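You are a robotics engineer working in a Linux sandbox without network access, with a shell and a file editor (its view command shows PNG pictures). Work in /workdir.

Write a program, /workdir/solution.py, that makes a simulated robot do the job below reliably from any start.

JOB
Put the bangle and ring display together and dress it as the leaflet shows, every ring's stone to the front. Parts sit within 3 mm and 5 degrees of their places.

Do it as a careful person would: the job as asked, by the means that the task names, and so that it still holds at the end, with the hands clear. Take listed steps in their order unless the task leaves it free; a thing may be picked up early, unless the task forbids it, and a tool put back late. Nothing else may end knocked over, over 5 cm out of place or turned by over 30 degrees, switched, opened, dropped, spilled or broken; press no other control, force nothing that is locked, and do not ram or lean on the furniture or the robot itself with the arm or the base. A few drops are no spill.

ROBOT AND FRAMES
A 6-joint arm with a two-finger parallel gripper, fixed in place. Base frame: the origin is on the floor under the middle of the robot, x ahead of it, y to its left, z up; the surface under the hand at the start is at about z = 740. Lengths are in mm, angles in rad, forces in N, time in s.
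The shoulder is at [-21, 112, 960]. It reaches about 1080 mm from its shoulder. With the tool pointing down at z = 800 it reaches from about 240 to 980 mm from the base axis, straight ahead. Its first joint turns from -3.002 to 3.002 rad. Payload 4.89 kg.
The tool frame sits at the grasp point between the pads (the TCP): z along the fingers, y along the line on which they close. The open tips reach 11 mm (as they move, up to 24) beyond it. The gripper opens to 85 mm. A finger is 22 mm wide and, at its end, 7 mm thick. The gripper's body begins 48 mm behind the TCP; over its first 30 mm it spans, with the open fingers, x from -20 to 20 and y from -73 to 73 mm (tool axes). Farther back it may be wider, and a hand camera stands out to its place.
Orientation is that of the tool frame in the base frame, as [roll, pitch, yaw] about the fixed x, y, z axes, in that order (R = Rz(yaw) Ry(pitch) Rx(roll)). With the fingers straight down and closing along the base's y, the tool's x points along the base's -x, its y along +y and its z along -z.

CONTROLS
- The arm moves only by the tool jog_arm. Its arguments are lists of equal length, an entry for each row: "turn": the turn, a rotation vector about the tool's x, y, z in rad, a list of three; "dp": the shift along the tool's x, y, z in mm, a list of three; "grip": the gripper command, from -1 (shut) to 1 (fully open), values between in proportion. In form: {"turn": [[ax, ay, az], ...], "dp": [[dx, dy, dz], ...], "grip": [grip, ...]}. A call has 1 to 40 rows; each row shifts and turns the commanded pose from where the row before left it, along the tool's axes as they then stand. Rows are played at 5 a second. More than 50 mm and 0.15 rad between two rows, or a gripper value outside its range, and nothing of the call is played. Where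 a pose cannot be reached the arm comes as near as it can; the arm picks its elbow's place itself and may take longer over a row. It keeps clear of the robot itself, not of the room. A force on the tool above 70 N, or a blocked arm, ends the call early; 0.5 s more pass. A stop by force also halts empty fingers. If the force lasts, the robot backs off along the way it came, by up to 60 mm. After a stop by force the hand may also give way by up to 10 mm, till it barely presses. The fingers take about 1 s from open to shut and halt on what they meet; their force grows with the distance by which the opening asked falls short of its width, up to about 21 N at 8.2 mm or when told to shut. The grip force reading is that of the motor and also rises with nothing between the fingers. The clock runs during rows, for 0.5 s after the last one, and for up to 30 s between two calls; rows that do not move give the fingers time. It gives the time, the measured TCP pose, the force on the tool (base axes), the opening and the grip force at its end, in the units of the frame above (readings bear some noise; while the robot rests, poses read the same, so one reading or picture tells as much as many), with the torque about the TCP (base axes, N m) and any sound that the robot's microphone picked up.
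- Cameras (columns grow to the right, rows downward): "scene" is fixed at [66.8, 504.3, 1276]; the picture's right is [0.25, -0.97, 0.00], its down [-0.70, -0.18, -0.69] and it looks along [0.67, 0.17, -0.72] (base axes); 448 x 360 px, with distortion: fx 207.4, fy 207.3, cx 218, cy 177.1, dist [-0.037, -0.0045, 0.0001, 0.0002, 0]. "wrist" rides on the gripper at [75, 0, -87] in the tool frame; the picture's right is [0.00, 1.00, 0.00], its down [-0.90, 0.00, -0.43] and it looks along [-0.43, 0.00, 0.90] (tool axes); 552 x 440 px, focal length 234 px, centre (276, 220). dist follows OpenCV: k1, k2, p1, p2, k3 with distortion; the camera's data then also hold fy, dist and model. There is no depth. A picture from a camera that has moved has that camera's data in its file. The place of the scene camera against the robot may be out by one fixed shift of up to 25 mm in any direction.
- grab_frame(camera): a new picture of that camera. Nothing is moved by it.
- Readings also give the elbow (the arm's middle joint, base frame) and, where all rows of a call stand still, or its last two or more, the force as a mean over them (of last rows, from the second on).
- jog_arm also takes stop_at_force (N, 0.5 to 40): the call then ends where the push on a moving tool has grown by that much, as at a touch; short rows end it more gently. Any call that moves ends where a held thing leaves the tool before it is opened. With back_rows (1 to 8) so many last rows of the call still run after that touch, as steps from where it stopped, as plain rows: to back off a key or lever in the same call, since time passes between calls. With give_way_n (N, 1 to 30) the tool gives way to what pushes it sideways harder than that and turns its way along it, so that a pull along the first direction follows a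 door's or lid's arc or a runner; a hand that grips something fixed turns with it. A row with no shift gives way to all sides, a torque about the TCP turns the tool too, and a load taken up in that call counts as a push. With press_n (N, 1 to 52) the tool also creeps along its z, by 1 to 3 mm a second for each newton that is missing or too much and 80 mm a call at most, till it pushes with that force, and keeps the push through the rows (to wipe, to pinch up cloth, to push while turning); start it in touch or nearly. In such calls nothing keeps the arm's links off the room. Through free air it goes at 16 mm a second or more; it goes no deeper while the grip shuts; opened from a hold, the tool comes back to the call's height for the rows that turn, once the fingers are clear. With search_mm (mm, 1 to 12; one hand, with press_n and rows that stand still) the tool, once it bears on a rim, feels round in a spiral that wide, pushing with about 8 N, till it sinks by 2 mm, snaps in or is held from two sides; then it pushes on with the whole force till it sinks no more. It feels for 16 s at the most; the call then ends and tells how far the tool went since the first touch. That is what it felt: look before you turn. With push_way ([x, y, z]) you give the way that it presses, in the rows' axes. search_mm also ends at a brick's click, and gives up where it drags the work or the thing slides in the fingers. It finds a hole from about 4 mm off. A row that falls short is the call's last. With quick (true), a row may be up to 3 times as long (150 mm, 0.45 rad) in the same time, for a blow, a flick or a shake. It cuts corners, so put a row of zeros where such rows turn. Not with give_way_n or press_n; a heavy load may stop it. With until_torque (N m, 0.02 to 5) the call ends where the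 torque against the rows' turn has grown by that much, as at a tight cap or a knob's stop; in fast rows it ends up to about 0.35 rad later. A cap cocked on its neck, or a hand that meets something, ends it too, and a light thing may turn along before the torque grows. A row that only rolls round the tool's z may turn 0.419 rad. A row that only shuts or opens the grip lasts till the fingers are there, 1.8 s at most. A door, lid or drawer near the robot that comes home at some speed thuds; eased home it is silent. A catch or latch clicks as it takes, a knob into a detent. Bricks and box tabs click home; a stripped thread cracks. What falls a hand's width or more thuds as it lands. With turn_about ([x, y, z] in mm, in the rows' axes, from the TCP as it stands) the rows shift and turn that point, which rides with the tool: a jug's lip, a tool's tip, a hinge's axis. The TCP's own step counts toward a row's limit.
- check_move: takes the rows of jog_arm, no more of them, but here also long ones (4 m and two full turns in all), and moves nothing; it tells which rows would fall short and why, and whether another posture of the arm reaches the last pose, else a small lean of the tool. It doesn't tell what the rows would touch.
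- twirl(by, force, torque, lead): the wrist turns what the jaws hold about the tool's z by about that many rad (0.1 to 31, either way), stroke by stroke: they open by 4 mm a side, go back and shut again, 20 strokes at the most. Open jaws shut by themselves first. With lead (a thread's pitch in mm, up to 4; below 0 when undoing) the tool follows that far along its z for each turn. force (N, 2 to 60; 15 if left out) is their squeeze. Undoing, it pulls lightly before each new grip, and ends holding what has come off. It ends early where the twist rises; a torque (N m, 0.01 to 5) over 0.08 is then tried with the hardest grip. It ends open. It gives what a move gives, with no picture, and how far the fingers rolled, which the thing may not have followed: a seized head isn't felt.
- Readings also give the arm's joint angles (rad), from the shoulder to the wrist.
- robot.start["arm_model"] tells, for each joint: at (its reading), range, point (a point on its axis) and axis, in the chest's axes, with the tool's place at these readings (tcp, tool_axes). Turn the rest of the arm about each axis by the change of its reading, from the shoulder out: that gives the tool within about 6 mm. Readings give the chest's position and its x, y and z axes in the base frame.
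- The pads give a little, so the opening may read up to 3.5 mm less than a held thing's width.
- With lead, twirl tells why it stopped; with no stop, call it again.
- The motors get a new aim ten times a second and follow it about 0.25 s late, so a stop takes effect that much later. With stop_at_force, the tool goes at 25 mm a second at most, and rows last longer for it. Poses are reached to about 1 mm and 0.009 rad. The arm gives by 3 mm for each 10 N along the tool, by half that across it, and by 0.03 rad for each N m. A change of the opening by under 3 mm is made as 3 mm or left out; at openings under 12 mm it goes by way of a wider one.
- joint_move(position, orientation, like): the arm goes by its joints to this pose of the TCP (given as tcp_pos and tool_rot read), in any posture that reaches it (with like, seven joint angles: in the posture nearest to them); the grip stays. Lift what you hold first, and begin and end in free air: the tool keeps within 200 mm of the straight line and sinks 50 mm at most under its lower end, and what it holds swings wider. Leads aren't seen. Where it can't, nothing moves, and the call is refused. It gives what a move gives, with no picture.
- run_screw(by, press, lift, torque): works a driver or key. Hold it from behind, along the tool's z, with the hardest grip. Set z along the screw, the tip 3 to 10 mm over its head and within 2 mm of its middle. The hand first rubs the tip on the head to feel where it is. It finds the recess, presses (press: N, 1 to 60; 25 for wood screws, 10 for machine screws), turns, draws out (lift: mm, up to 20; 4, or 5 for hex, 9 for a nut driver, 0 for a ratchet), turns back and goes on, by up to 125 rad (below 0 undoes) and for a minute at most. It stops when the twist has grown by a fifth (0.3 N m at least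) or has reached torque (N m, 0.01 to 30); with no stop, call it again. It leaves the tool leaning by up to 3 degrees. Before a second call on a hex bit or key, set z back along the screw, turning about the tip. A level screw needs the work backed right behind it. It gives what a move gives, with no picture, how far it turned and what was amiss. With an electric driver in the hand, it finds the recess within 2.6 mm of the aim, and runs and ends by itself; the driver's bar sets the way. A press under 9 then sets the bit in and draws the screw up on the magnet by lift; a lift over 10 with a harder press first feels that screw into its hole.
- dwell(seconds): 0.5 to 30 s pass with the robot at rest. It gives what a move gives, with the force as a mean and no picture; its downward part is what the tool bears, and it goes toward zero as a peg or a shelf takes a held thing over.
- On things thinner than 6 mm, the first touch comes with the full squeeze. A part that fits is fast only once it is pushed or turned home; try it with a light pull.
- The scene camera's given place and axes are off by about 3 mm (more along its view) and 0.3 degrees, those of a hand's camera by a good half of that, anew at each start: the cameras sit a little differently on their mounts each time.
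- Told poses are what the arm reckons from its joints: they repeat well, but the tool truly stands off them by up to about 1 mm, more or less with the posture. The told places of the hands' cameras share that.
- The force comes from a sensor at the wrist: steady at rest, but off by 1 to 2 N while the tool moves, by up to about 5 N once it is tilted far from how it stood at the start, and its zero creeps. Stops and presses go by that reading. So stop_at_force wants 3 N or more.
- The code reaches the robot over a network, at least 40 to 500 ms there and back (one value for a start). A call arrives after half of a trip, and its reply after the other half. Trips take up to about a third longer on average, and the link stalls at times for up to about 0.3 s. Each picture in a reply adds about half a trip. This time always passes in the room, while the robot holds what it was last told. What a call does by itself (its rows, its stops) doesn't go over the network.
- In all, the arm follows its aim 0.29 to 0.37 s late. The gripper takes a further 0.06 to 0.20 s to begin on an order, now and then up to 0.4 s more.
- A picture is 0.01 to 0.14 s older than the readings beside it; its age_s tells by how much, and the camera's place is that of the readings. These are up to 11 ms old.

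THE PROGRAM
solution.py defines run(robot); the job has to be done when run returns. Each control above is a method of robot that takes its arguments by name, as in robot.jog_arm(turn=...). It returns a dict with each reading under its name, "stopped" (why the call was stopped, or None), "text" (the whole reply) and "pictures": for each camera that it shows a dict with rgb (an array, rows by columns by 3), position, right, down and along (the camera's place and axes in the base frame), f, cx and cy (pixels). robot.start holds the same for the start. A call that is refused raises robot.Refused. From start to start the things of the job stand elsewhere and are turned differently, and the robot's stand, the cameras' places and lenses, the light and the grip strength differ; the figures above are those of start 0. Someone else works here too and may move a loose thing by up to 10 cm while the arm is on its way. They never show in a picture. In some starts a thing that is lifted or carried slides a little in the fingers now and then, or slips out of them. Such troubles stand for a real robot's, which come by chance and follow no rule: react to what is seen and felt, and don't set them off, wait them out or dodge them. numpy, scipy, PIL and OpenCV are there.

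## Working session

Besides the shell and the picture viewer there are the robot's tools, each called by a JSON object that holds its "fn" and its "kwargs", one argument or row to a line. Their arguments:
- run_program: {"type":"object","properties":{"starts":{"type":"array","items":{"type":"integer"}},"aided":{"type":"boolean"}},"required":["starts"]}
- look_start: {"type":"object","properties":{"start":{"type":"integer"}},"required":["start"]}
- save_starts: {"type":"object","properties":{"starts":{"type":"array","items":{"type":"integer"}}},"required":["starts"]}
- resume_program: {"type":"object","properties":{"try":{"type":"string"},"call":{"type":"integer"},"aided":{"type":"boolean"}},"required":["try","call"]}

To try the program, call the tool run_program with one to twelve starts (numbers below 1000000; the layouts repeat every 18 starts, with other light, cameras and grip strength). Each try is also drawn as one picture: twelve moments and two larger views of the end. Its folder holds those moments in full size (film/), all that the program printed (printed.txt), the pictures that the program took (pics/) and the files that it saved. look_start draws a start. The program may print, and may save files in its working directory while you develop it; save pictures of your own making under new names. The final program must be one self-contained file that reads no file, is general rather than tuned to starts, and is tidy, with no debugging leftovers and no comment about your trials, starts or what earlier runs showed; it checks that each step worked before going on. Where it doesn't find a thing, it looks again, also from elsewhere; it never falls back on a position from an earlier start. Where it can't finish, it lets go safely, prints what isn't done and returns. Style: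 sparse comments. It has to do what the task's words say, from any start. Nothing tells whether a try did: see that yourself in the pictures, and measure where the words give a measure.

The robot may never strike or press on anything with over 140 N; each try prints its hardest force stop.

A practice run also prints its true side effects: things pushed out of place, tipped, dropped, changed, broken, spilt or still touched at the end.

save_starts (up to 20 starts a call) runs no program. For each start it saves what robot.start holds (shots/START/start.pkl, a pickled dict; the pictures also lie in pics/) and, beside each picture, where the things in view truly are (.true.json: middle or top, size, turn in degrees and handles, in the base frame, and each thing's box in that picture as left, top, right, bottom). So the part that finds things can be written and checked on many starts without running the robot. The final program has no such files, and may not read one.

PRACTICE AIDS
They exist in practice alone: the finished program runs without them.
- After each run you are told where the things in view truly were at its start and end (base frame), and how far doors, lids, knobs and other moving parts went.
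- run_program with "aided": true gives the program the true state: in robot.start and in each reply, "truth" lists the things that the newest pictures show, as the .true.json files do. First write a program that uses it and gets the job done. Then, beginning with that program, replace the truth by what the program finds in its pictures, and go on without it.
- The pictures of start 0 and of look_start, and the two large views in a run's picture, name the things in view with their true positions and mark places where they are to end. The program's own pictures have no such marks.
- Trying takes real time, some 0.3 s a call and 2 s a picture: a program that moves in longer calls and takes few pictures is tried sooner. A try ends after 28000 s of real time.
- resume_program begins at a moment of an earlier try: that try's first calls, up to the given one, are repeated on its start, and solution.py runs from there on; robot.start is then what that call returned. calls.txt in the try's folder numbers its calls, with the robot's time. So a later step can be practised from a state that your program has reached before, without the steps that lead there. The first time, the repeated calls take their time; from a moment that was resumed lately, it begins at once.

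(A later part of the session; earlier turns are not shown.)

```bash
cd /workdir && cat src/c_arm.py src/d_vision.py
```

```text
# ---------------------------------------------------------------- the arm

class Linkage:
    """Kinematics of the six joints, elbow up and wrist unflipped."""

    def __init__(self, start):
        model = start['arm_model']
        self.joints = [i for i, (low, high) in enumerate(model['range']) if high > low]
        self.low, self.high = np.array(model['range'])[self.joints].T
        P, axes = (np.array(model[key])[self.joints] for key in ('point', 'axis'))
        self.base = P[0] + start['chest position']
        self.upper, self.fore = (np.linalg.norm(np.cross(P[i + 1] - P[i], axes[1])) for i in (1, 2))
        self.side = (P[4] - P[0]) @ axes[1]
        self.wrist = abs((P[5] - P[3]) @ axes[4])
        self.length = abs((model['tcp'] - P[4]) @ axes[5])

    def chain(self, q):
        e = np.array([np.cos(q[0]), np.sin(q[0]), 0])
        n = np.array([-e[1], e[0], 0])
        elbow = self.base + self.upper * (e * np.sin(q[1]) + Z * np.cos(q[1]))
        knuckle = elbow + self.fore * (e * np.sin(q[1] + q[2]) + Z * np.cos(q[1] + q[2]))
        rise = q[3] - q[1] - q[2]
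        u = e * np.cos(rise) + Z * np.sin(rise)
        z = (e * np.sin(rise) - Z * np.cos(rise)) * np.sin(q[4]) + n * np.cos(q[4])
        return n, u, z, elbow, knuckle, knuckle + self.side * n + self.wrist * u

    def forward(self, q):
        _, u, z, _, _, wrist = self.chain(q)
        x = -u * np.cos(q[5]) - np.cross(z, u) * np.sin(q[5])
        return pose(wrist + self.length * z, np.array([x, np.cross(z, x), z]).T)

    def inverse(self, T, spare=0.06):
        x, z = T[:3, 0], T[:3, 2]
        w = T[:3, 3] - self.length * z - self.base
        r = np.hypot(w[0], w[1])
        if r < self.side + 40:
            return None
        pan = np.arctan2(w[1], w[0]) - np.arcsin(self.side / r)
        e = np.array([np.cos(pan), np.sin(pan), 0])
        n = np.array([-e[1], e[0], 0])
        if abs(z @ n) > 0.95:
            return None
        u = unit(np.cross(z, n))
        a, b = (w - self.wrist * u) @ e, (w - self.wrist * u)[2]
        c = (a * a + b * b - self.upper ** 2 - self.fore ** 2) / (2 * self.upper * self.fore)
        if abs(c) > 1 or u @ e < -0.3:
            return None
        elbow = np.arccos(c)
        lift = np.arctan2(a, b) - np.arctan2(self.fore * np.sin(elbow), self.upper + self.fore * c)
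        q = np.array([pan, lift, elbow, lift + elbow + np.arctan2(u[2], u @ e), np.arccos(z @ n),
                      np.arctan2(-x @ np.cross(z, u), -x @ u)])
        return q if np.all((q > self.low + spare) & (q < self.high - spare)) else None

    def spheres(self, q):
        """Centres and radii that cover the upper arm and forearm, and the wrist."""
        n, u, z, elbow, knuckle, wrist = self.chain(q)

        def string(*runs):
            P = [np.linspace(a, b, count) for a, b, count, _ in runs]
            return np.vstack(P), np.concatenate([np.full(count, r) for _, _, count, r in runs])

        corner = knuckle + self.side * n
        inner = string((self.base - 150 * Z, self.base + 20 * Z, 4, 75),
                       (self.base + 138 * n, elbow + 138 * n, 11, 62),
                       (elbow - 20 * n, elbow + 138 * n, 4, 62))
        forearm = string((elbow, knuckle, 13, 46))
        outer = string((knuckle - 25 * n, corner, 6, 47), (corner - 25 * u, wrist, 5, 47),
                       (wrist - 25 * z, wrist + 70 * z, 4, 44))
        return inner, forearm, outer


class Arm:
    """Moves the robot and keeps its latest readings."""

    def __init__(self, robot):
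        self.robot = robot
        self.links = Linkage(robot.start)
        self.read(robot.start)
        self.aim = self.T
        self.grip = 1.0
        self.mount = inv(self.T) @ camera_pose(robot.start['pictures']['wrist'])

    def read(self, reply):
        self.reply = reply
        self.T = pose(reply['tcp_pos'], Rotation.from_euler('xyz', reply['tool_rot']).as_matrix())
        self.q = np.array(reply['joint angles'])[self.links.joints]
        self.width = reply['width']
        self.force = np.array(reply['force'])
        return reply['stopped']

    def follow(self, poses, **options):
        """Plays one row for each pose; returns why it stopped, or None."""
        for i in range(0, len(poses), 40):
            chunk = poses[i:i + 40]
            steps = [inv(a) @ b for a, b in zip([self.aim] + chunk, chunk)]
            stopped = self.read(self.robot.jog_arm(turn=[rotvec(s).tolist() for s in steps],
                                                   dp=[s[:3, 3].tolist() for s in steps],
                                                   grip=[self.grip] * len(steps), **options))
            off = np.linalg.norm(self.T[:3, 3] - chunk[-1][:3, 3])
            if stopped or 'press_n' in options or off > 4:
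                self.aim = self.T
            else:
                self.aim = blend(chunk[-1], self.T, 0.15)
            if stopped:
                return stopped
        return None

    def line(self, T, step=25.0, rest=1, **options):
        D = inv(self.aim) @ T
        n = int(max(np.linalg.norm(D[:3, 3]) / step, np.linalg.norm(rotvec(D)) / 0.1)) + 1
        return self.follow([blend(self.aim, T, (i + 1) / n) for i in range(n)] + [T] * rest, **options)

    def run_path(self, path, T):
        """Follows a joint path that ends at the pose T, easing in and out of each corner."""
        poses = []
        for a, b in zip(path, path[1:]):
            probe = [self.links.forward(a + (b - a) * t) for t in np.linspace(0, 1, 13)]
            steps = [inv(A) @ B for A, B in zip(probe, probe[1:])]
            rate = max(max(np.linalg.norm(s[:3, 3]) / 44, np.linalg.norm(rotvec(s)) / 0.13) for s in steps)
            n = int(12 * rate) + 3
            speed = np.minimum(np.minimum(np.arange(1, n + 1), np.arange(n, 0, -1)), 2.0)
            poses += [self.links.forward(a + (b - a) * t) for t in np.cumsum(speed) / speed.sum()]
        return self.follow(poses[:-1] + [T, T])

    def jaws(self, opening):
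        self.grip = float(np.clip(opening / 42.5 - 1, -1, 1))
        return self.follow([self.aim] * 2)


# ---------------------------------------------------------------- room and routes

class Room:
    """What stands where, and how the arm gets round it."""

    def __init__(self, links):
        self.links = links
        self.parts = []
        self.ground = None
        self.fixed = placed([Box((390, 380, 200), shift(-5, 0, links.base[2] - 260))], np.eye(4))

    def solids(self, without=()):
        return self.fixed + [s for p in self.parts if p not in without and p.T is not None for s in p.solids()]

    def mark_ground(self):
        """Notes the stretch of table that the kit covers."""
        P = np.vstack([apply(T, s.corners) for p in self.parts if p.T is not None for s, T in p.solids()])
        self.ground = cv2.convexHull(P[:, :2].astype(np.float32))

    def on_ground(self, points):
        return all(cv2.pointPolygonTest(self.ground, (float(x), float(y)), True) > -40 for x, y, _ in points)

    def stray(self, points):
        """How far the points lie outside the space between the robot and the kit."""
        if self.ground is None:
            return 0.0
        around = circle(300, 0, 8)[:, None, :2] + self.links.base[:2]
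        fence = cv2.convexHull(np.vstack([self.ground, around]).astype(np.float32))
        return max(0.0, *(-cv2.pointPolygonTest(fence, (float(p[0]), float(p[1])), True) for p in points))

    def gap(self, T, width, solids, load=None, load_solids=None, q=None):
        """Least clearance of arm, hand and load at the tool pose T: from things, and from the table."""
        q = self.links.inverse(T) if q is None else q
        if q is None:
            return -99.0, -99.0
        points, room = hand_skin(int(round(width)))
        P = apply(T, points)
        things, table = (distance(solids, P) - room).min(), (P[:, 2] - room).min() - TABLE
        if load is not None:
            L = apply(T, load)
            things = min(things, distance(solids if load_solids is None else load_solids, L).min())
            P = np.vstack([P[::5], L[::3]])
        else:
            P = P[::5]
        inner, forearm, outer = self.links.spheres(q)
        C, r = (np.concatenate(v) for v in zip(inner, forearm, outer))
        things = min(things, (distance(solids, C[4:], 130.0) - r[4:]).min() - 4)
        table = min(table, (C[4:, 2] - r[4:]).min() - TABLE - 12)
        for A, spare, (B, radii) in ((P, 12, inner), (P, 8, forearm), (outer[0], 60, inner)):
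            things = min(things, (np.linalg.norm(A[:, None] - B, axis=2) - radii).min() - spare)
        return things, table

    def passable(self, a, b, need, width, solids, load):
        A, B = self.links.forward(a), self.links.forward(b)
        turn = np.abs(b - a)
        n = int((np.linalg.norm(A[:3, 3] - B[:3, 3]) + 130 * turn[3:].sum() + 150 * turn[:3].sum()) / 22) + 2
        for t in sorted(np.arange(1, n) / n, key=lambda t: (t * n) % 4):
            q = a + (b - a) * t
            T = self.links.forward(q)
            things, table = self.gap(T, width, solids, load, q=q)
            if load is not None:
                table = min(table, apply(T, load)[:, 2].min() - TABLE)
            if np.any(np.array([things, table]) < need(T)):
                return False
        return True

    def raised(self, q, height):
        T = shift(z=height) @ self.links.forward(q)
        inward = unit((self.links.base - T[:3, 3]) * (1, 1, 0))
        for pull in range(0, 240, 20):
            r = self.links.inverse(pose(inward * pull) @ T, 0.0)
            if r is not None and r[2] > min(q[2], 0.45) and abs(r[5] - q[5]) < 1.5:
                return r
        return q

    def route(self, start, goal, width, load=None, without=(), height=0.0, margin=22.0):
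        """A joint path with room to spare that clears the table by height between its ends, or None."""
        solids = self.solids(without)
        ends = []
        for q in (start, goal):
            T = self.links.forward(q)
            things, table = self.gap(T, width, solids, load, q=q)
            if load is not None:
                table = min(table, apply(T, load)[:, 2].min() - TABLE)
            ends.append((T[:3, 3], min(things, table, margin), table))

        def need(T):
            room = min(margin, *(0.7 * gap - 1.5 + 0.12 * np.linalg.norm(T[:3, 3] - p) for p, gap, _ in ends))
            rise = min(height, *(table - 30 + 0.8 * np.linalg.norm((T[:3, 3] - p)[:2]) for p, _, table in ends))
            return room, max(room, rise)

        known = {}

        def works(path):
            for a, b in zip(path, path[1:]):
                key = a.tobytes() + b.tobytes()
                if key not in known:
                    known[key] = self.passable(a, b, need, width, solids, load)
                if not known[key]:
                    return False
            return True

        def tidy(path):
            return [q for i, q in enumerate(path) if i == 0 or np.abs(q - path[i - 1]).max() > 1e-6]

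        z0, z1 = ends[0][0][2], ends[1][0][2]
        if works([start, goal]):
            return [start, goal]
        levels = TABLE + np.array([80, 130, 170, 220, 290, 360])
        for level in levels:
            path = tidy([start, self.raised(start, max(level - z0, 0)), self.raised(goal, max(level - z1, 0)), goal])
            if works(path):
                return path
        if height:
            return self.route(start, goal, width, load, without, 0.0, margin)
        random = np.random.default_rng(0)

        def nearby(q):
            T = self.links.forward(q)
            T = pose(random.normal(0, 60, 3) + (0, 0, 70) - T[:3, 2] * random.uniform(0, 90)) @ T
            r = self.links.inverse(T @ spin(unit(random.normal(size=3)), random.uniform(0, 25)))
            return r if r is not None and abs(r[5] - q[5]) < 1.5 else q

        for _ in range(150):
            a, b = nearby(start), nearby(goal)
            if works([start, a]) and works([b, goal]):
                for level in levels[1::2]:
                    middle = [self.raised(q, max(level - self.links.forward(q)[2, 3], 0)) for q in (a, b)]
                    path = tidy([start, a, *middle, b, goal])
                    if works(path):
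                        return path
        return None


# ---------------------------------------------------------------- pictures

# Hue and its half range in the plane of (log R/G, log B/G), and the strengths where a colour begins and is sure.
COLOURS = {'wood': (-33, 22, 0.08, 0.17), 'beech': (-75, 32, 0.12, 0.22), 'gilt': (-72, 20, 0.2, 0.42),
           'red': (-8, 16, 0.35, 0.65), 'green': (-152, 35, 0.06, 0.3), 'blue': (120, 30, 0.08, 0.35),
           'orange': (-41, 20, 0.15, 0.55), 'purple': (66, 27, 0.07, 0.3), 'pink': (14, 27, 0.07, 0.22),
           'cream': (-62, 30, 0.04, 0.085)}


def ramp(v, low, high):
    return np.clip((v - low) / (high - low), 0, 1)


def sample(image, uv):
    rows = uv.reshape(-1, 1, 2).astype(np.float32)
    parts = [cv2.remap(image, rows[i:i + 30000], None, cv2.INTER_LINEAR, borderMode=cv2.BORDER_CONSTANT)
             for i in range(0, len(rows), 30000)]
    return np.concatenate(parts).reshape(uv.shape[:-1] + image.shape[2:])


def camera_pose(picture):
    axes = Rotation.from_matrix(np.array([picture[k] for k in ('right', 'down', 'along')]).T)
    return pose(picture['position'], axes.as_matrix())


def table_grey(pictures):
    """The commonest near-neutral colour, which is the table's."""
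    rgb = np.vstack([cv2.blur(p['rgb'], (5, 5))[::4, ::4].reshape(-1, 3) for p in pictures]) + 4.0
    rgb = rgb[(rgb[:, 1] > 0.6 * np.percentile(rgb[:, 1], 60)) & (rgb.max(1) < 250)]
    tint = np.log(rgb[:, [0, 2]] / rgb[:, [1]])
    centre = np.zeros(2)
    for radius in (0.2, 0.12, 0.08, 0.05, 0.04):
        near = np.linalg.norm(tint - centre, axis=1) < radius
        if near.any():
            centre, grey = np.median(tint[near], axis=0), np.median(rgb[near, 1])
    return grey * np.exp([centre[0], 0, centre[1]])


class View:
    """One picture with its camera; the hand is masked out of the wrist camera's."""

    def __init__(self, picture, grey, tool=None, width=None):
        self.f, self.centre = picture['f'], np.array([picture['cx'], picture['cy']])
        self.K = np.array([[self.f, 0, self.centre[0]], [0, self.f, self.centre[1]], [0, 0, 1]])
        self.picture, rgb = picture, picture['rgb']
        if picture.get('dist') is not None:
            lens = self.K.copy()
            lens[1, 1] = picture.get('fy', self.f)
            rgb = cv2.undistort(rgb, lens, np.array(picture['dist'], float), None, self.K)
        self.rgb = rgb.astype(np.float32)
        self.told = self.camera = camera_pose(picture)
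        self.tool, self.width = tool, width
        level = np.log((cv2.GaussianBlur(self.rgb, (0, 0), 0.6) + 4) / grey.astype(np.float32))
        a, b = level[..., 0] - level[..., 1], level[..., 2] - level[..., 1]
        self.light, self.strength, self.hue = level.mean(2), np.hypot(a, b), np.degrees(np.arctan2(b, a))
        self.maps = {}
        self.open = np.zeros(rgb.shape[:2], np.float32)
        self.open[2:-2, 2:-2] = 1
        if tool is not None:
            self.open *= 1 - self.cover(placed(hand(int(round(width)))[:-2], tool), 3)

    def pixels(self, Q):
        return Q[..., :2] / np.maximum(Q[..., 2:], 1.0) * self.f + self.centre

    def project(self, P):
        Q = apply(inv(self.camera), P)
        return np.where(Q[..., 2:] > 20, self.pixels(Q), -99.0)

    def on_level(self, uv, z):
        uv = np.asarray(uv, float)
        rays = np.concatenate([(uv - self.centre) / self.f, np.ones(uv.shape[:-1] + (1,))], -1) @ self.camera[:3, :3].T
        return self.camera[:3, 3] + rays * (z - self.camera[2, 3]) / np.minimum(rays[..., 2:], -1e-3)

    def nearness(self):
        """A weight for each pixel that falls off with the distance of the table it shows."""
        rows, columns = self.open.shape
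        table = self.on_level(np.stack(np.meshgrid(np.linspace(0, columns, 24), np.linspace(0, rows, 24)), -1), TABLE)
        far = np.linalg.norm(table - self.camera[:3, 3], axis=2)
        return cv2.resize(((300 / np.maximum(far, 200)) ** 2 * (far < 1800)).astype(np.float32), (columns, rows))

    def cover(self, solids, grow=0):
        mask = np.zeros(self.rgb.shape[:2], np.uint8)
        for s, T in solids:
            Q = apply(inv(self.camera) @ T, s.corners)
            if Q[:, 2].min() < 10:
                Q = apply(inv(self.camera) @ T, s.skin(s.reach / 8))
                Q = Q[Q[:, 2] > 10]
            if len(Q) > 2:
                cv2.fillConvexPoly(mask, cv2.convexHull(np.round(self.pixels(Q)).astype(np.int32)), 1)
        return cv2.dilate(mask, np.ones((2 * grow + 1,) * 2, np.uint8))

    def masking(self, solids):
        view = copy.copy(self)
        view.open = self.open * (1 - self.cover(solids, 3))
        return view

    def colour(self, name):
        """How surely each pixel shows the named material."""
        if name not in self.maps:
            light, strength = self.light, self.strength
            if name == 'black':
                sure = ramp(-light, 0.35, 0.7)
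            elif name == 'paper':
                sure = ramp(light, 0.15, 0.33) * ramp(-strength, -0.3, -0.18)
            elif name.startswith('silver'):
                sure = ramp(light, 0.1, 0.35) * ramp(-strength, -0.2, -0.1)
            elif name == 'bare':
                sure = ramp(-np.abs(light + 0.15), -0.6, -0.45) * ramp(-strength, -0.16, -0.1)
            elif name == 'print':
                busy = cv2.GaussianBlur(np.abs(light - cv2.GaussianBlur(light, (0, 0), 1.5)).clip(0, 0.1), (0, 0), 5)
                sure = ramp(busy, 0.012, 0.03) * ramp(cv2.GaussianBlur(self.colour('paper'), (0, 0), 4), 0.1, 0.4)
            else:
                plain = name.split()[0]
                hue, spread, low, high = COLOURS[plain]
                off = np.abs((self.hue - hue + 180) % 360 - 180)
                sure = ramp(-off, -spread, -0.6 * spread) * ramp(strength, low, high)
                if name != plain:
                    pale = ramp(-off, -1.3 * spread, -0.8 * spread) * ramp(strength, 0.06, 0.2)
                    beside = cv2.dilate(ramp(sure, 0.3, 0.7), np.ones((5, 5)))
                    sure = np.maximum(sure, beside * np.maximum(pale * ramp(light, -0.3, 0.0), ramp(light, 0.35, 0.6)))
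                elif name == 'wood':
                    sure *= ramp(-light, -0.4, -0.2) * ramp(-strength, -0.9, -0.65)
                elif name == 'beech':
                    sure *= ramp(light, -0.45, -0.15)
                elif name == 'cream':
                    sure = np.maximum(sure * ramp(light, -0.55, -0.3), np.maximum(
                        ramp(light, 0.35, 0.5), ramp(self.rgb.min(2), 225, 245))) * ramp(-strength, -0.27, -0.2)
            self.maps[name] = sure.astype(np.float32)
        return self.maps[name]


# ---------------------------------------------------------------- fitting shapes to pictures

def rim(view, points, C, spacing):
    """Points along the outline of a convex cloud as the view sees it, with their outward normals."""
    uv = view.pixels(apply(C, points))
    order = cv2.convexHull(uv.astype(np.float32), returnPoints=False)[:, 0]
    a, b = order, np.roll(order, -1)
    edge = uv[b] - uv[a]
    length = np.linalg.norm(edge, axis=1) + 1e-9
    ends = np.cumsum(length)
    at = np.linspace(0, ends[-1], int(np.clip(ends[-1] / spacing, 12, 240)), endpoint=False) + 1e-6
    i = np.searchsorted(ends, at).clip(0, len(ends) - 1)
    t = (1 - (ends[i] - at) / length[i])[:, None]
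    normal = edge[i][:, ::-1] * (1, -1) / length[i, None]
    normal *= np.sign(np.sum(normal * (uv[a[i]] - uv.mean(0)), axis=1))[:, None]
    return points[a[i]] * (1 - t) + points[b[i]] * t, normal


def mouth(view, tube, C):
    """The edges round a bore: a ring's bore is lined with metal, a bangle's shows what lies behind it."""
    hoops = sorted((apply(tube.at, circle(tube.bore, z)) for z in (-tube.h, tube.h)),
                   key=lambda hoop: np.linalg.norm(apply(C, hoop.mean(0))))
    for own, other in (hoops,) if tube.bore == RING_BORE else (hoops, hoops[::-1]):
        P, N = rim(view, own, C, 2.5)
        fence = view.pixels(apply(C, other)).astype(np.float32)
        keep = [tube.bore == RING_BORE or cv2.pointPolygonTest(fence, tuple(uv), False) >= 0
                for uv in view.pixels(apply(C, P))]
        yield P[keep], -N[keep]


def outline(view, solids, C, others=()):
    """Visible outline points of a shape whose pose in the camera's frame is C, solid by solid."""
    found = []
    for s in solids:
        corners = apply(s.at, s.corners)
        if s.colour is None or apply(C, corners)[:, 2].min() < 15:
            continue
        P, N = rim(view, corners, C, 2.5)
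        if getattr(s, 'bore', 0):
            for H, M in mouth(view, s, C):
                P, N = np.vstack([P, H]), np.vstack([N, M])
        uv = view.pixels(apply(C, P))
        keep = np.all((uv > 3) & (uv < np.array(view.open.shape[::-1]) - 4), axis=1)
        keep &= sample(view.open, uv) > 0.99
        P, N = P[keep], N[keep]
        if len(P):
            W = apply(view.camera @ C, P)
            towards = view.camera[:3, 3] - W
            towards /= np.linalg.norm(towards, axis=1)[:, None]
            steps = np.cumsum(np.linspace(1.0, 12.0, 36))
            rays = (W[:, None] + towards[:, None] * steps[:, None]).reshape(-1, 3)
            near = placed([o for o in solids if o is not s], view.camera @ C) + list(others)
            clear = distance(near, rays, 1.0).reshape(len(P), -1).min(1) > -0.25
            if s.colour in ('wood', 'cream'):
                alike = view.cover([(o, T) for o, T in near if o.colour == s.colour])
                clear &= sample(alike, uv[keep] + 2.5 * N) == 0
            if clear.any():
                found.append((s, P[clear], N[clear]))
    return found


def edges(view, colour, uv, normal, radius):
    """How far along each normal the material ends, and how clearly."""
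    t = np.arange(-radius - 3, radius + 3.01, 0.5)
    at = uv[:, None] + normal[:, None] * t[:, None]
    along = normal[:, None, ::-1] * (0.7, -0.7)
    one, other = sample(view.rgb, at + along), sample(view.rgb, at - along)
    rgb = (one + other) / 2
    sure = sample(view.colour(colour), at)
    n = len(t) - 12
    inner = sum(sure[:, k:k + n] for k in (1, 2, 3, 4)) / 4
    outer = sum(sure[:, k:k + n] for k in (8, 9, 10, 11)) / 4
    step = np.linalg.norm(rgb[:, 2:] - rgb[:, :-2], axis=2)
    middle = step[:, 5:5 + n]
    peak = (middle >= step[:, 4:4 + n]) & (middle >= step[:, 6:6 + n])
    clarity = np.maximum(inner - outer, 0) + 0.1 * inner
    if colour.endswith('shiny'):
        # Glints hide the colour, so any crisp edge that runs the right way counts.
        clarity = np.maximum(clarity, 0.6 * ramp(middle - np.linalg.norm(one - other, axis=2)[:, 6:-6], 2, 10))
    merit = peak * clarity * np.sqrt(middle) * np.exp(-0.5 * (t[6:-6] / (radius + 0.5)) ** 2)
    row, best = np.arange(len(uv)), merit.argmax(1)
    left, top, right = (step[row, best + k] for k in (4, 5, 6))
    fine = np.clip(0.25 * (right - left) / np.maximum(2 * top - left - right, 1e-6), -0.25, 0.25)
    return t[6 + best] + fine, np.minimum(1.6 * clarity[row, best], 1) * ramp(top, 2, 10) * (merit[row, best] > 0)


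def solve(sightings, spread, radii, others=()):
    """Finds the parameters x that lay the outlines of sightings(x) on their edges.

    sightings(x) lists (view, solids, pose in the camera's frame); spread is the prior on x.
    """
    spread = np.array(spread, float)
    free = np.flatnonzero(spread)
    x = np.zeros(len(spread))
    for radius in radii:
        marks = []
        for i, (view, solids, C) in enumerate(sightings(x)):
            for s, P, N in outline(view, solids, C, others):
                uv = view.pixels(apply(C, P))
                offset, weight = edges(view, s.colour, uv, N, radius)
                marks.append((i, P, N, np.sum(uv * N, axis=1) + offset, weight))
        if not marks:
            break
        weight = np.concatenate([m[4] for m in marks])

        def misses(x):
            seen = sightings(x)
            return np.concatenate([np.sum(seen[i][0].pixels(apply(seen[i][2], P)) * N, axis=1) - goal
                                   for i, P, N, goal, _ in marks])

        r = misses(x)
        J = np.stack([(misses(x + 0.01 * np.eye(len(x))[k]) - r) / 0.01 for k in free], 1)
        dx = np.zeros(len(free))
        for scale in (radius, radius / 2, radius / 4, radius / 4):
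            w = weight / (1 + ((r + J @ dx) / max(scale, 0.6)) ** 2) ** 2
            prior = 1 / spread[free] ** 2
            dx = -np.linalg.solve(J.T @ (J * w[:, None]) + np.diag(prior), J.T @ (w * r) + prior * x[free])
        x[free] += dx
    return x


def nudge(x):
    """The pose for three shifts in mm and three turns in degrees."""
    return pose(x[:3], cv2.Rodrigues(np.radians(x[3:6]))[0])


ON_TABLE = (30, 30, 0, 0, 0, 25)


def refine(solids, T, views, spread=ON_TABLE, frame=None, radii=(6, 4, 3, 2, 2), others=()):
    """The pose near T that fits the views best.

    It moves along and about the axes of frame, as freely as spread says: six sizes, or rows of likely nudges.
    """
    frame = pose(T[:3, 3]) if frame is None else frame
    rest = inv(frame) @ T
    eyes = [inv(v.camera) @ frame for v in views]
    ways = np.array(spread if np.ndim(spread) == 2 else np.diag(spread), float)
    sizes = np.linalg.norm(ways, axis=1)
    ways /= np.maximum(sizes, 1e-9)[:, None]

    def sightings(x):
        there = nudge(x @ ways) @ rest
        return [(v, solids, eye @ there) for v, eye in zip(views, eyes)]

    return frame @ nudge(solve(sightings, sizes, radii, others) @ ways) @ rest


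def ballots(solids, T, views, others, slack):
    """For each visible solid: its material, how well each outline point lies on an edge, and what ways it pins down."""
    for view in views:
        C = inv(view.camera) @ T
        for s, P, N in outline(view, solids, C, others):
            uv = view.pixels(apply(C, P))
            offset, weight = edges(view, s.colour, uv, N, 2)
            normals = np.c_[N, np.sum(N * (view.centre - uv), axis=1) / view.f] @ C[:3, :3]
            yield s.colour, weight * ramp(-np.abs(offset), -slack - 0.6, -slack + 0.4), normals


def support(solids, T, views, others=(), slack=1.2):
    """The share of the visible outline that lies on a fitting edge, and the number of points judged."""
    votes = {}
    for colour, vote, _ in ballots(solids, T, views, others, slack):
        votes.setdefault(colour, []).append(vote)
    if not votes:
        return 0.0, 0
    votes = [np.concatenate(v) for v in votes.values()]
    mean = np.average([np.log(v.mean() + 0.04) for v in votes], weights=[len(v) ** 0.5 for v in votes])
    return float(np.exp(mean) - 0.04), sum(map(len, votes))


def anchored(solids, T, views, others=(), slack=1.5):
    """The share of fitting outline along the shape's x or along its y, whichever is less."""
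    fitting, judged = np.zeros(2), np.full(2, 4.0)
    for _, vote, normals in ballots(solids, T, views, others, slack):
        fitting += vote @ normals[:, :2] ** 2
        judged += (normals[:, :2] ** 2).sum(0)
    return (fitting / judged).min()
```

```bash
cd /workdir && cat src/e_find.py src/f_plan.py
```

```text
# ---------------------------------------------------------------- finding things

def resting(kind, variant, upset=False):
    """The ways a part can lie on a level top, each with the range of yaws to try."""
    if not upset:
        return [{'board': (np.eye(4), 180), 'post': (shift(z=14) @ spin(X, 90), 180), 'bar': (shift(z=23), 180),
                 'bangle': (shift(z=7.5), 0), 'cone': (np.eye(4), 0), 'ring': (shift(z=4.5), 360)}[kind]]
    if kind == 'cone':
        droop = np.degrees(np.arctan2(CONE_RADIUS - CONE_HIGH, CONE_HEIGHTS[variant] - CONE_FOOT))
        lying = shift(z=CONE_RADIUS) @ spin(X, 90) @ shift(z=-CONE_FOOT / 2)
        return [(lying, 360), (shift(0, -8, 0) @ spin(X, droop) @ shift(0, 8, 0) @ lying, 360)]
    if kind == 'bangle':
        return [(shift(z=BANGLE_RADIUS) @ spin(X, 90), 180)]
    if kind == 'ring':
        return [(shift(z=RING_RADIUS) @ spin(X, 90) @ spin(Z, 50), 360)]
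    return []


class Chart:
    """Colour evidence from several views, on level grids over the table."""

    def __init__(self, views, centre, half, cell, hidden=()):
        self.views, self.cell = views, cell
        steps = np.arange(-half, half + 1, cell)
        self.xy = np.stack(np.meshgrid(centre[0] + steps, centre[1] + steps), -1)
        self.weights = [v.nearness() * v.open * (1 - v.cover(hidden, 2)) for v in views]
        self.layers = {}

    def layer(self, colour, z):
        if (colour, z) not in self.layers:
            plane = np.array([[self.cell, 0, self.xy[0, 0, 0]], [0, self.cell, self.xy[0, 0, 1]], [0, 0, z], [0, 0, 1]])
            total = sum(cv2.warpPerspective(cv2.merge([v.colour(colour) * w, w]), v.K @ inv(v.camera)[:3] @ plane,
                                            self.xy.shape[:2], flags=cv2.INTER_LINEAR | cv2.WARP_INVERSE_MAP)
                        for v, w in zip(self.views, self.weights))
            self.layers[colour, z] = total[..., 0] / (total[..., 1] + 0.05)
        return self.layers[colour, z]

    def bare(self, solids):
        """The distance of each cell from all but bare table and these solids."""
        cells = np.concatenate([self.xy, np.full(self.xy.shape[:2] + (1,), TABLE + 10)], 2)
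        under = distance(solids, cells.reshape(-1, 3)).reshape(cells.shape[:2]) < 30
        empty = ((self.layer('bare', TABLE) > 0.6) | under).astype(np.uint8)
        return cv2.distanceTransform(empty, cv2.DIST_L2, 3) * self.cell

    def cells(self, points):
        return (points[:, :2] - self.xy[0, 0]) / self.cell

    def spots(self, solids, rest, yaws, count):
        """Likely poses of a shape that lies like rest, best first, each with its score."""
        points = apply(rest, skin(solids, 6))
        radius = np.linalg.norm(points[:, :2], axis=1).max()
        steps = np.arange(-int((radius + 16) / self.cell), int((radius + 16) / self.cell) + 1) * self.cell
        grid = np.stack(np.meshgrid(steps, steps), -1).reshape(-1, 2)
        colours = {s.colour.split()[0] for s in solids if s.colour} - {'silver'}
        slices = []
        for colour in colours:
            own = placed([s for s in solids if s.colour and s.colour.startswith(colour)], rest)
            heights = np.concatenate([apply(T, s.corners)[:, 2] for s, T in own])
            shares = (0.75,) if np.ptp(heights) < 33 else (0.2, 0.5, 0.75)
            for share in shares:
                z = round(heights.min() + share * np.ptp(heights))
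                d = distance(own, np.c_[grid, np.full(len(grid), z)]).reshape(len(steps), -1)
                inside, halo = ramp(-d, -self.cell * 0.7, 0), (d > 4.5) & (d < 14)
                if inside.any():
                    slices.append((self.layer(colour, z), (inside / inside.sum() - halo / halo.sum()).astype(np.float32),
                                   1 / len(shares) / len(colours)))
        angles = np.linspace(0, yaws, max(1, int(np.radians(yaws) * radius / 7)), endpoint=False)
        middle = (len(steps) // 2,) * 2
        best, turn = np.full(self.xy.shape[:2], -1.0), np.zeros(self.xy.shape[:2])
        for yaw in angles:
            M = cv2.getRotationMatrix2D(middle, -yaw, 1)
            score = sum(w * cv2.filter2D(layer, -1, cv2.warpAffine(kernel, M, kernel.shape), borderType=cv2.BORDER_CONSTANT)
                        for layer, kernel, w in slices)
            turn[score > best] = yaw
            best = np.maximum(best, score)
        found = []
        for _ in range(count):
            i = np.unravel_index(best.argmax(), best.shape)
            if best[i] < 0.08:
                break
            found.append((float(best[i]), shift(*self.xy[i]) @ spin(Z, turn[i]) @ rest))
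            best[np.linalg.norm(self.xy - self.xy[i], axis=2) < 22] = -1
        return found


def nearest_views(views, point, count=4):
    """The closest views that have the point in sight."""
    seeing = [v for v in views if sample(v.open, v.project(point[None]))[0] > 0.5]
    return sorted(seeing, key=lambda v: np.linalg.norm(v.camera[:3, 3] - point))[:count]


def find_leaflet(views):
    """Tries each long side of the printed white patch in each view as the leaflet's lower edge."""
    solids, trials, patches = shape('leaflet'), [], []
    for view in views:
        printed = view.colour('print') * view.open
        white = ((view.colour('paper') * view.open > 0.5) & (cv2.dilate(printed, np.ones((15, 15))) > 0.7)).astype(np.uint8)
        count, labels = cv2.connectedComponents(cv2.morphologyEx(white, cv2.MORPH_CLOSE, np.ones((3, 3))))
        hulls = [cv2.convexHull(cv2.findNonZero((labels == i).astype(np.uint8)))
                 for i in np.argsort(np.bincount(labels.ravel())[1:])[-4:] + 1]
        hull = max(hulls, key=cv2.contourArea, default=None)
        if hull is None or cv2.contourArea(hull) < 1500:
            continue
        patches.append((view, cv2.fillConvexPoly(np.zeros_like(white), hull, 1)[::3, ::3] * view.open[::3, ::3]))
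        corners = view.on_level(cv2.approxPolyDP(hull, 2.5, True)[:, 0], TABLE)
        for a, b in zip(corners, np.roll(corners, -1, 0)):
            if 60 < np.linalg.norm(b - a) < 460:
                along = unit(a - b)
                trials += [flat(*middle[:2], heading(along)) for middle in (a - 211 * along, b + 211 * along)]

    def overlap(T):
        faces = [(v.cover(placed(solids[:1], T))[::3, ::3] * v.open[::3, ::3], patch) for v, patch in patches]
        return np.mean([(face * patch).sum() / np.maximum(face, patch).sum() for face, patch in faces])

    fits = [refine(solids, T, views, radii=(12, 9, 6, 4, 2)) for T in sorted(trials, key=overlap)[-3:]]
    best = max(fits, key=lambda T: overlap(T) + support(solids, T, views, slack=2.0)[0], default=None)
    return best if best is not None and min(overlap(best), support(solids, best, views, slack=2.0)[0]) > 0.45 else None


# ---------------------------------------------------------------- grasps and plans

DOWN = spin(X, 180)


class Grasp:
    """A hold on a part; a positive tilt leans the hand back so that its camera is uppermost."""

    def __init__(self, contact, tilt, span, depth, side=0.0, merit=0.0, slack=12.0):
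        self.at = contact @ DOWN @ spin(Y, tilt) @ shift(side, 0, depth - tip(span))
        self.span, self.opening, self.merit = span, min(span + slack, 85.0), merit
        self.shut = self.at

    def like(self, at):
        grasp = copy.copy(self)
        grasp.at = at
        return grasp


def low(height, tilt):
    """Depth and side offset that bring the pads' lowest corner this far below the contact."""
    s, c = abs(np.sin(np.radians(tilt))), np.cos(np.radians(tilt))
    edge = 11.0 if abs(tilt) < 12 else min(11.0, height / (s + c) * (1.4 if abs(tilt) < 30 else 1.0))
    return (height - edge * s) / c, np.sign(tilt) * (11 - edge)


@lru_cache(None)
def grasps(kind, variant, use):
    """The holds for fitting a part, or for merely moving it."""
    here = np.eye(4)
    if kind == 'post':
        found = [Grasp(shift(z=z), t - 90, 28, *low(12, t), -abs(t - 45) / 10 - abs(z) / 30)
                 for t in (45, 36, 52, 25) for z in (0, 20, -20)]
        if use == 'move':
            found += [Grasp(spin(Y, 90), t, 28, *low(12, t), 1) for t in (0, 20)]
            # Rolled for more reach; the post turns square to the pads as they shut.
            for roll in (9, -9, 16, -16, 23, -23):
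                grasp = Grasp(spin(Y, 90), 0, 28, 11 - abs(roll) / 3, 0, -abs(roll) / 4, 13)
                found.append(grasp.like(spin(Z, roll) @ grasp.at))
        return found
    if kind == 'bar':
        found = [Grasp(here, t, BLOCK, *low(16, t), -abs(t) / 10) for t in (0, 15, -15, 28)]
        if use == 'move':
            found += [Grasp(shift(x) @ spin(X, roll), t, 2 * BAR_RADIUS, depth, 0, -1 - abs(roll) / 20 - t / 20, 9)
                      for x in (-42, 42) for t in (0, 15, 28)
                      for roll, depth in ((18, 7 - t / 8), (-18, 7 - t / 8), (28, 4 - t / 8), (-28, 4 - t / 8))]
        return found
    if kind == 'bangle':
        if use == 'fit':
            return [Grasp(here, 90 + t, 2 * BANGLE_RADIUS, 12, 0, -abs(t) / 8) for t in (0, 15, -15)]
        tilts = (45, 50, 40) if use == 'hang' else (0, 20, 45)
        return [Grasp(here, t, 2 * BANGLE_RADIUS, *low(6, t), -abs(t - tilts[0]) / 10) for t in tilts]
    if kind == 'cone':
        tilts = (28, 36, 44, 51, 58, -45) + ((20,) if variant != 'tall' else ())
        return [Grasp(shift(z=9), t, 2 * CONE_RADIUS, *low(7.2, t), -abs(t - 28) / 10) for t in tilts]
    if kind == 'ring':
        holds = list(itertools.product((-90, 90), (0, 10, -10, 22, -22), (0, 18, -18)))
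        if use == 'move':
            # With the hand leaning away from the stone, the pads clear it however they are skewed.
            holds += [(yaw, t, skew) for yaw, side in ((-90, 1), (90, -1)) for t in (35 * side, 48 * side)
                      for skew in (0, 20, -20, 40, -40)]
            holds += [(yaw, t, 0) for yaw, side in ((-90, -1), (90, 1)) for t in (35 * side, 48 * side)]
        return [Grasp(spin(Z, yaw + skew), t, 2 * RING_RADIUS, *low(3.3, t), -abs(t) / 6 - abs(skew) / 6 - (yaw > 0), 9)
                for yaw, t, skew in holds]
    return []


class Planner:
    """Chooses holds and postures that keep clear of everything."""

    def __init__(self, arm, room):
        self.arm, self.room, self.links = arm, room, arm.links

    def comfort(self, T):
        """Merit of a posture: within easy reach, over known ground and near the present one."""
        q = self.links.inverse(T)
        if q is None or q[2] < 0.12:
            return None
        stray = self.room.stray(np.array([T[:3, 3] - 240 * T[:3, 2], apply(T, (80, 0, -97))]))
        return -(10 * max(0.6 - q[2], 0) + 8 * max(abs(q[5]) - 2.7, 0) + 8 * max(abs(np.cos(q[4])) - 0.75, 0)
                 + stray / 12 + 0.25 * abs(q[5] - self.arm.q[5]))

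    def stance(self, part, grasp, poses, ways=(), base=(), best=-30.0):
        """The best of these part poses for the hand to hold it in, as (merit, pose), or None.

        The hand must be free to leave backwards, and to come by each of the shifts in ways.
        """
        things = self.room.solids((part, *base))
        under = [s for p in base for s in p.solids()]
        rated = []
        for P in poses:
            T = P @ grasp.at
            if T[2, 2] < -0.25:
                ease = [self.comfort(W) for W in (T, T @ shift(z=-60), *(pose(w) @ T for w in ways))]
                if None not in ease:
                    rated.append((min(ease), P, T))
        found = None
        for ease, P, T in sorted(rated, key=lambda r: -r[0]):
            if ease + 12 <= best:
                break
            gap = 12.0
            for W, width in ((T, grasp.opening), (T, grasp.span), (T @ shift(z=-30), grasp.opening),
                             (T @ shift(z=-60), grasp.opening), *((pose(w) @ T, grasp.span) for w in ways)):
                clear, table = self.room.gap(W, width, things)
                if table < 0.6 or under and self.room.gap(W, width, under)[0] < 0.6:
                    clear = -99.0
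                gap = min(gap, clear)
                if gap < 0.5 or ease + self.worth(gap) <= best:
                    break
            else:
                best = ease + self.worth(gap)
                found = best, P
        return found

    @staticmethod
    def worth(gap):
        return 12 - (12 - gap) ** 2 / 12

    def transfer(self, part, use, goals, ways, base, start=None):
        """The best grasp to take a part to one of the goals, as (merit, grasp, pose now, pose then)."""
        turns = symmetries(part.kind)
        now = [(part.T if start is None else start) @ S for S in turns]
        rests_on = [p for p in self.room.parts if p is not part and p.T is not None and p.kind in ('board', 'bar', 'cone')
                    and (p.mounted or p.kind == 'board') and distance(p.solids(), apply(now[0], part.skin)).min() < 4]
        best = None
        for grasp in sorted(grasps(part.kind, part.variant, use), key=lambda g: -g.merit):
            floor = -30.0 if best is None else best[0] - grasp.merit - 12
            pick = self.stance(part, grasp, now, [25 * Z], rests_on, floor)
            if pick is None:
                continue
            floor = -30.0 if best is None else best[0] - grasp.merit - pick[0]
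            place = self.stance(part, grasp.like(grasp.shut), [G @ S for G in goals for S in turns], ways, base, floor)
            if place is not None:
                best = pick[0] + place[0] + grasp.merit, grasp, pick[1], place[1]
        return best

    def viewpoint(self, points, span, load, ignore, shunned, yaws=range(0, 360, 20), tilts=(25, 10, 40, 52)):
        """A tool pose whose camera has the points in plain view from span away, unlike the shunned poses."""
        target = (points.min(0) + points.max(0)) / 2
        sight = apply(self.arm.mount, (0, -0.15 * span, span))
        solids, screens = self.room.solids(), self.room.solids(ignore)
        rated = []
        for yaw, (rank, tilt) in itertools.product(yaws, enumerate(tilts)):
            T = pose(target) @ spin(Z, yaw) @ DOWN @ spin(Y, tilt) @ pose(-sight)
            ease = self.comfort(T)
            if ease is not None:
                like = sum(np.exp(-(np.linalg.norm(rotvec(inv(S) @ T)) / 1.2) ** 2) for S in shunned)
                rated.append((ease - 0.9 * rank - 12 * like, T))
        best, found = -60.0, None
        points = points[::max(len(points) // 16, 1)]
        for ease, T in sorted(rated, key=lambda r: -r[0]):
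            if ease <= best:
                break
            gap = min(self.room.gap(T, self.arm.width, solids, load))
            if gap > 10 and (load is None or apply(T, load)[:, 2].min() > TABLE + 40):
                eye = apply(T, self.arm.mount[:3, 3])
                rays = points[:, None] + (eye - points)[:, None] * np.linspace(0.04, 0.9, 40)[:, None]
                hidden = (distance(screens, rays.reshape(-1, 3), 1.0).reshape(len(points), -1).min(1) < 0).mean()
                merit = ease - 15 * hidden - max(25 - gap, 0) / 4
                if merit > best:
                    best, found = merit, T
        return found
```

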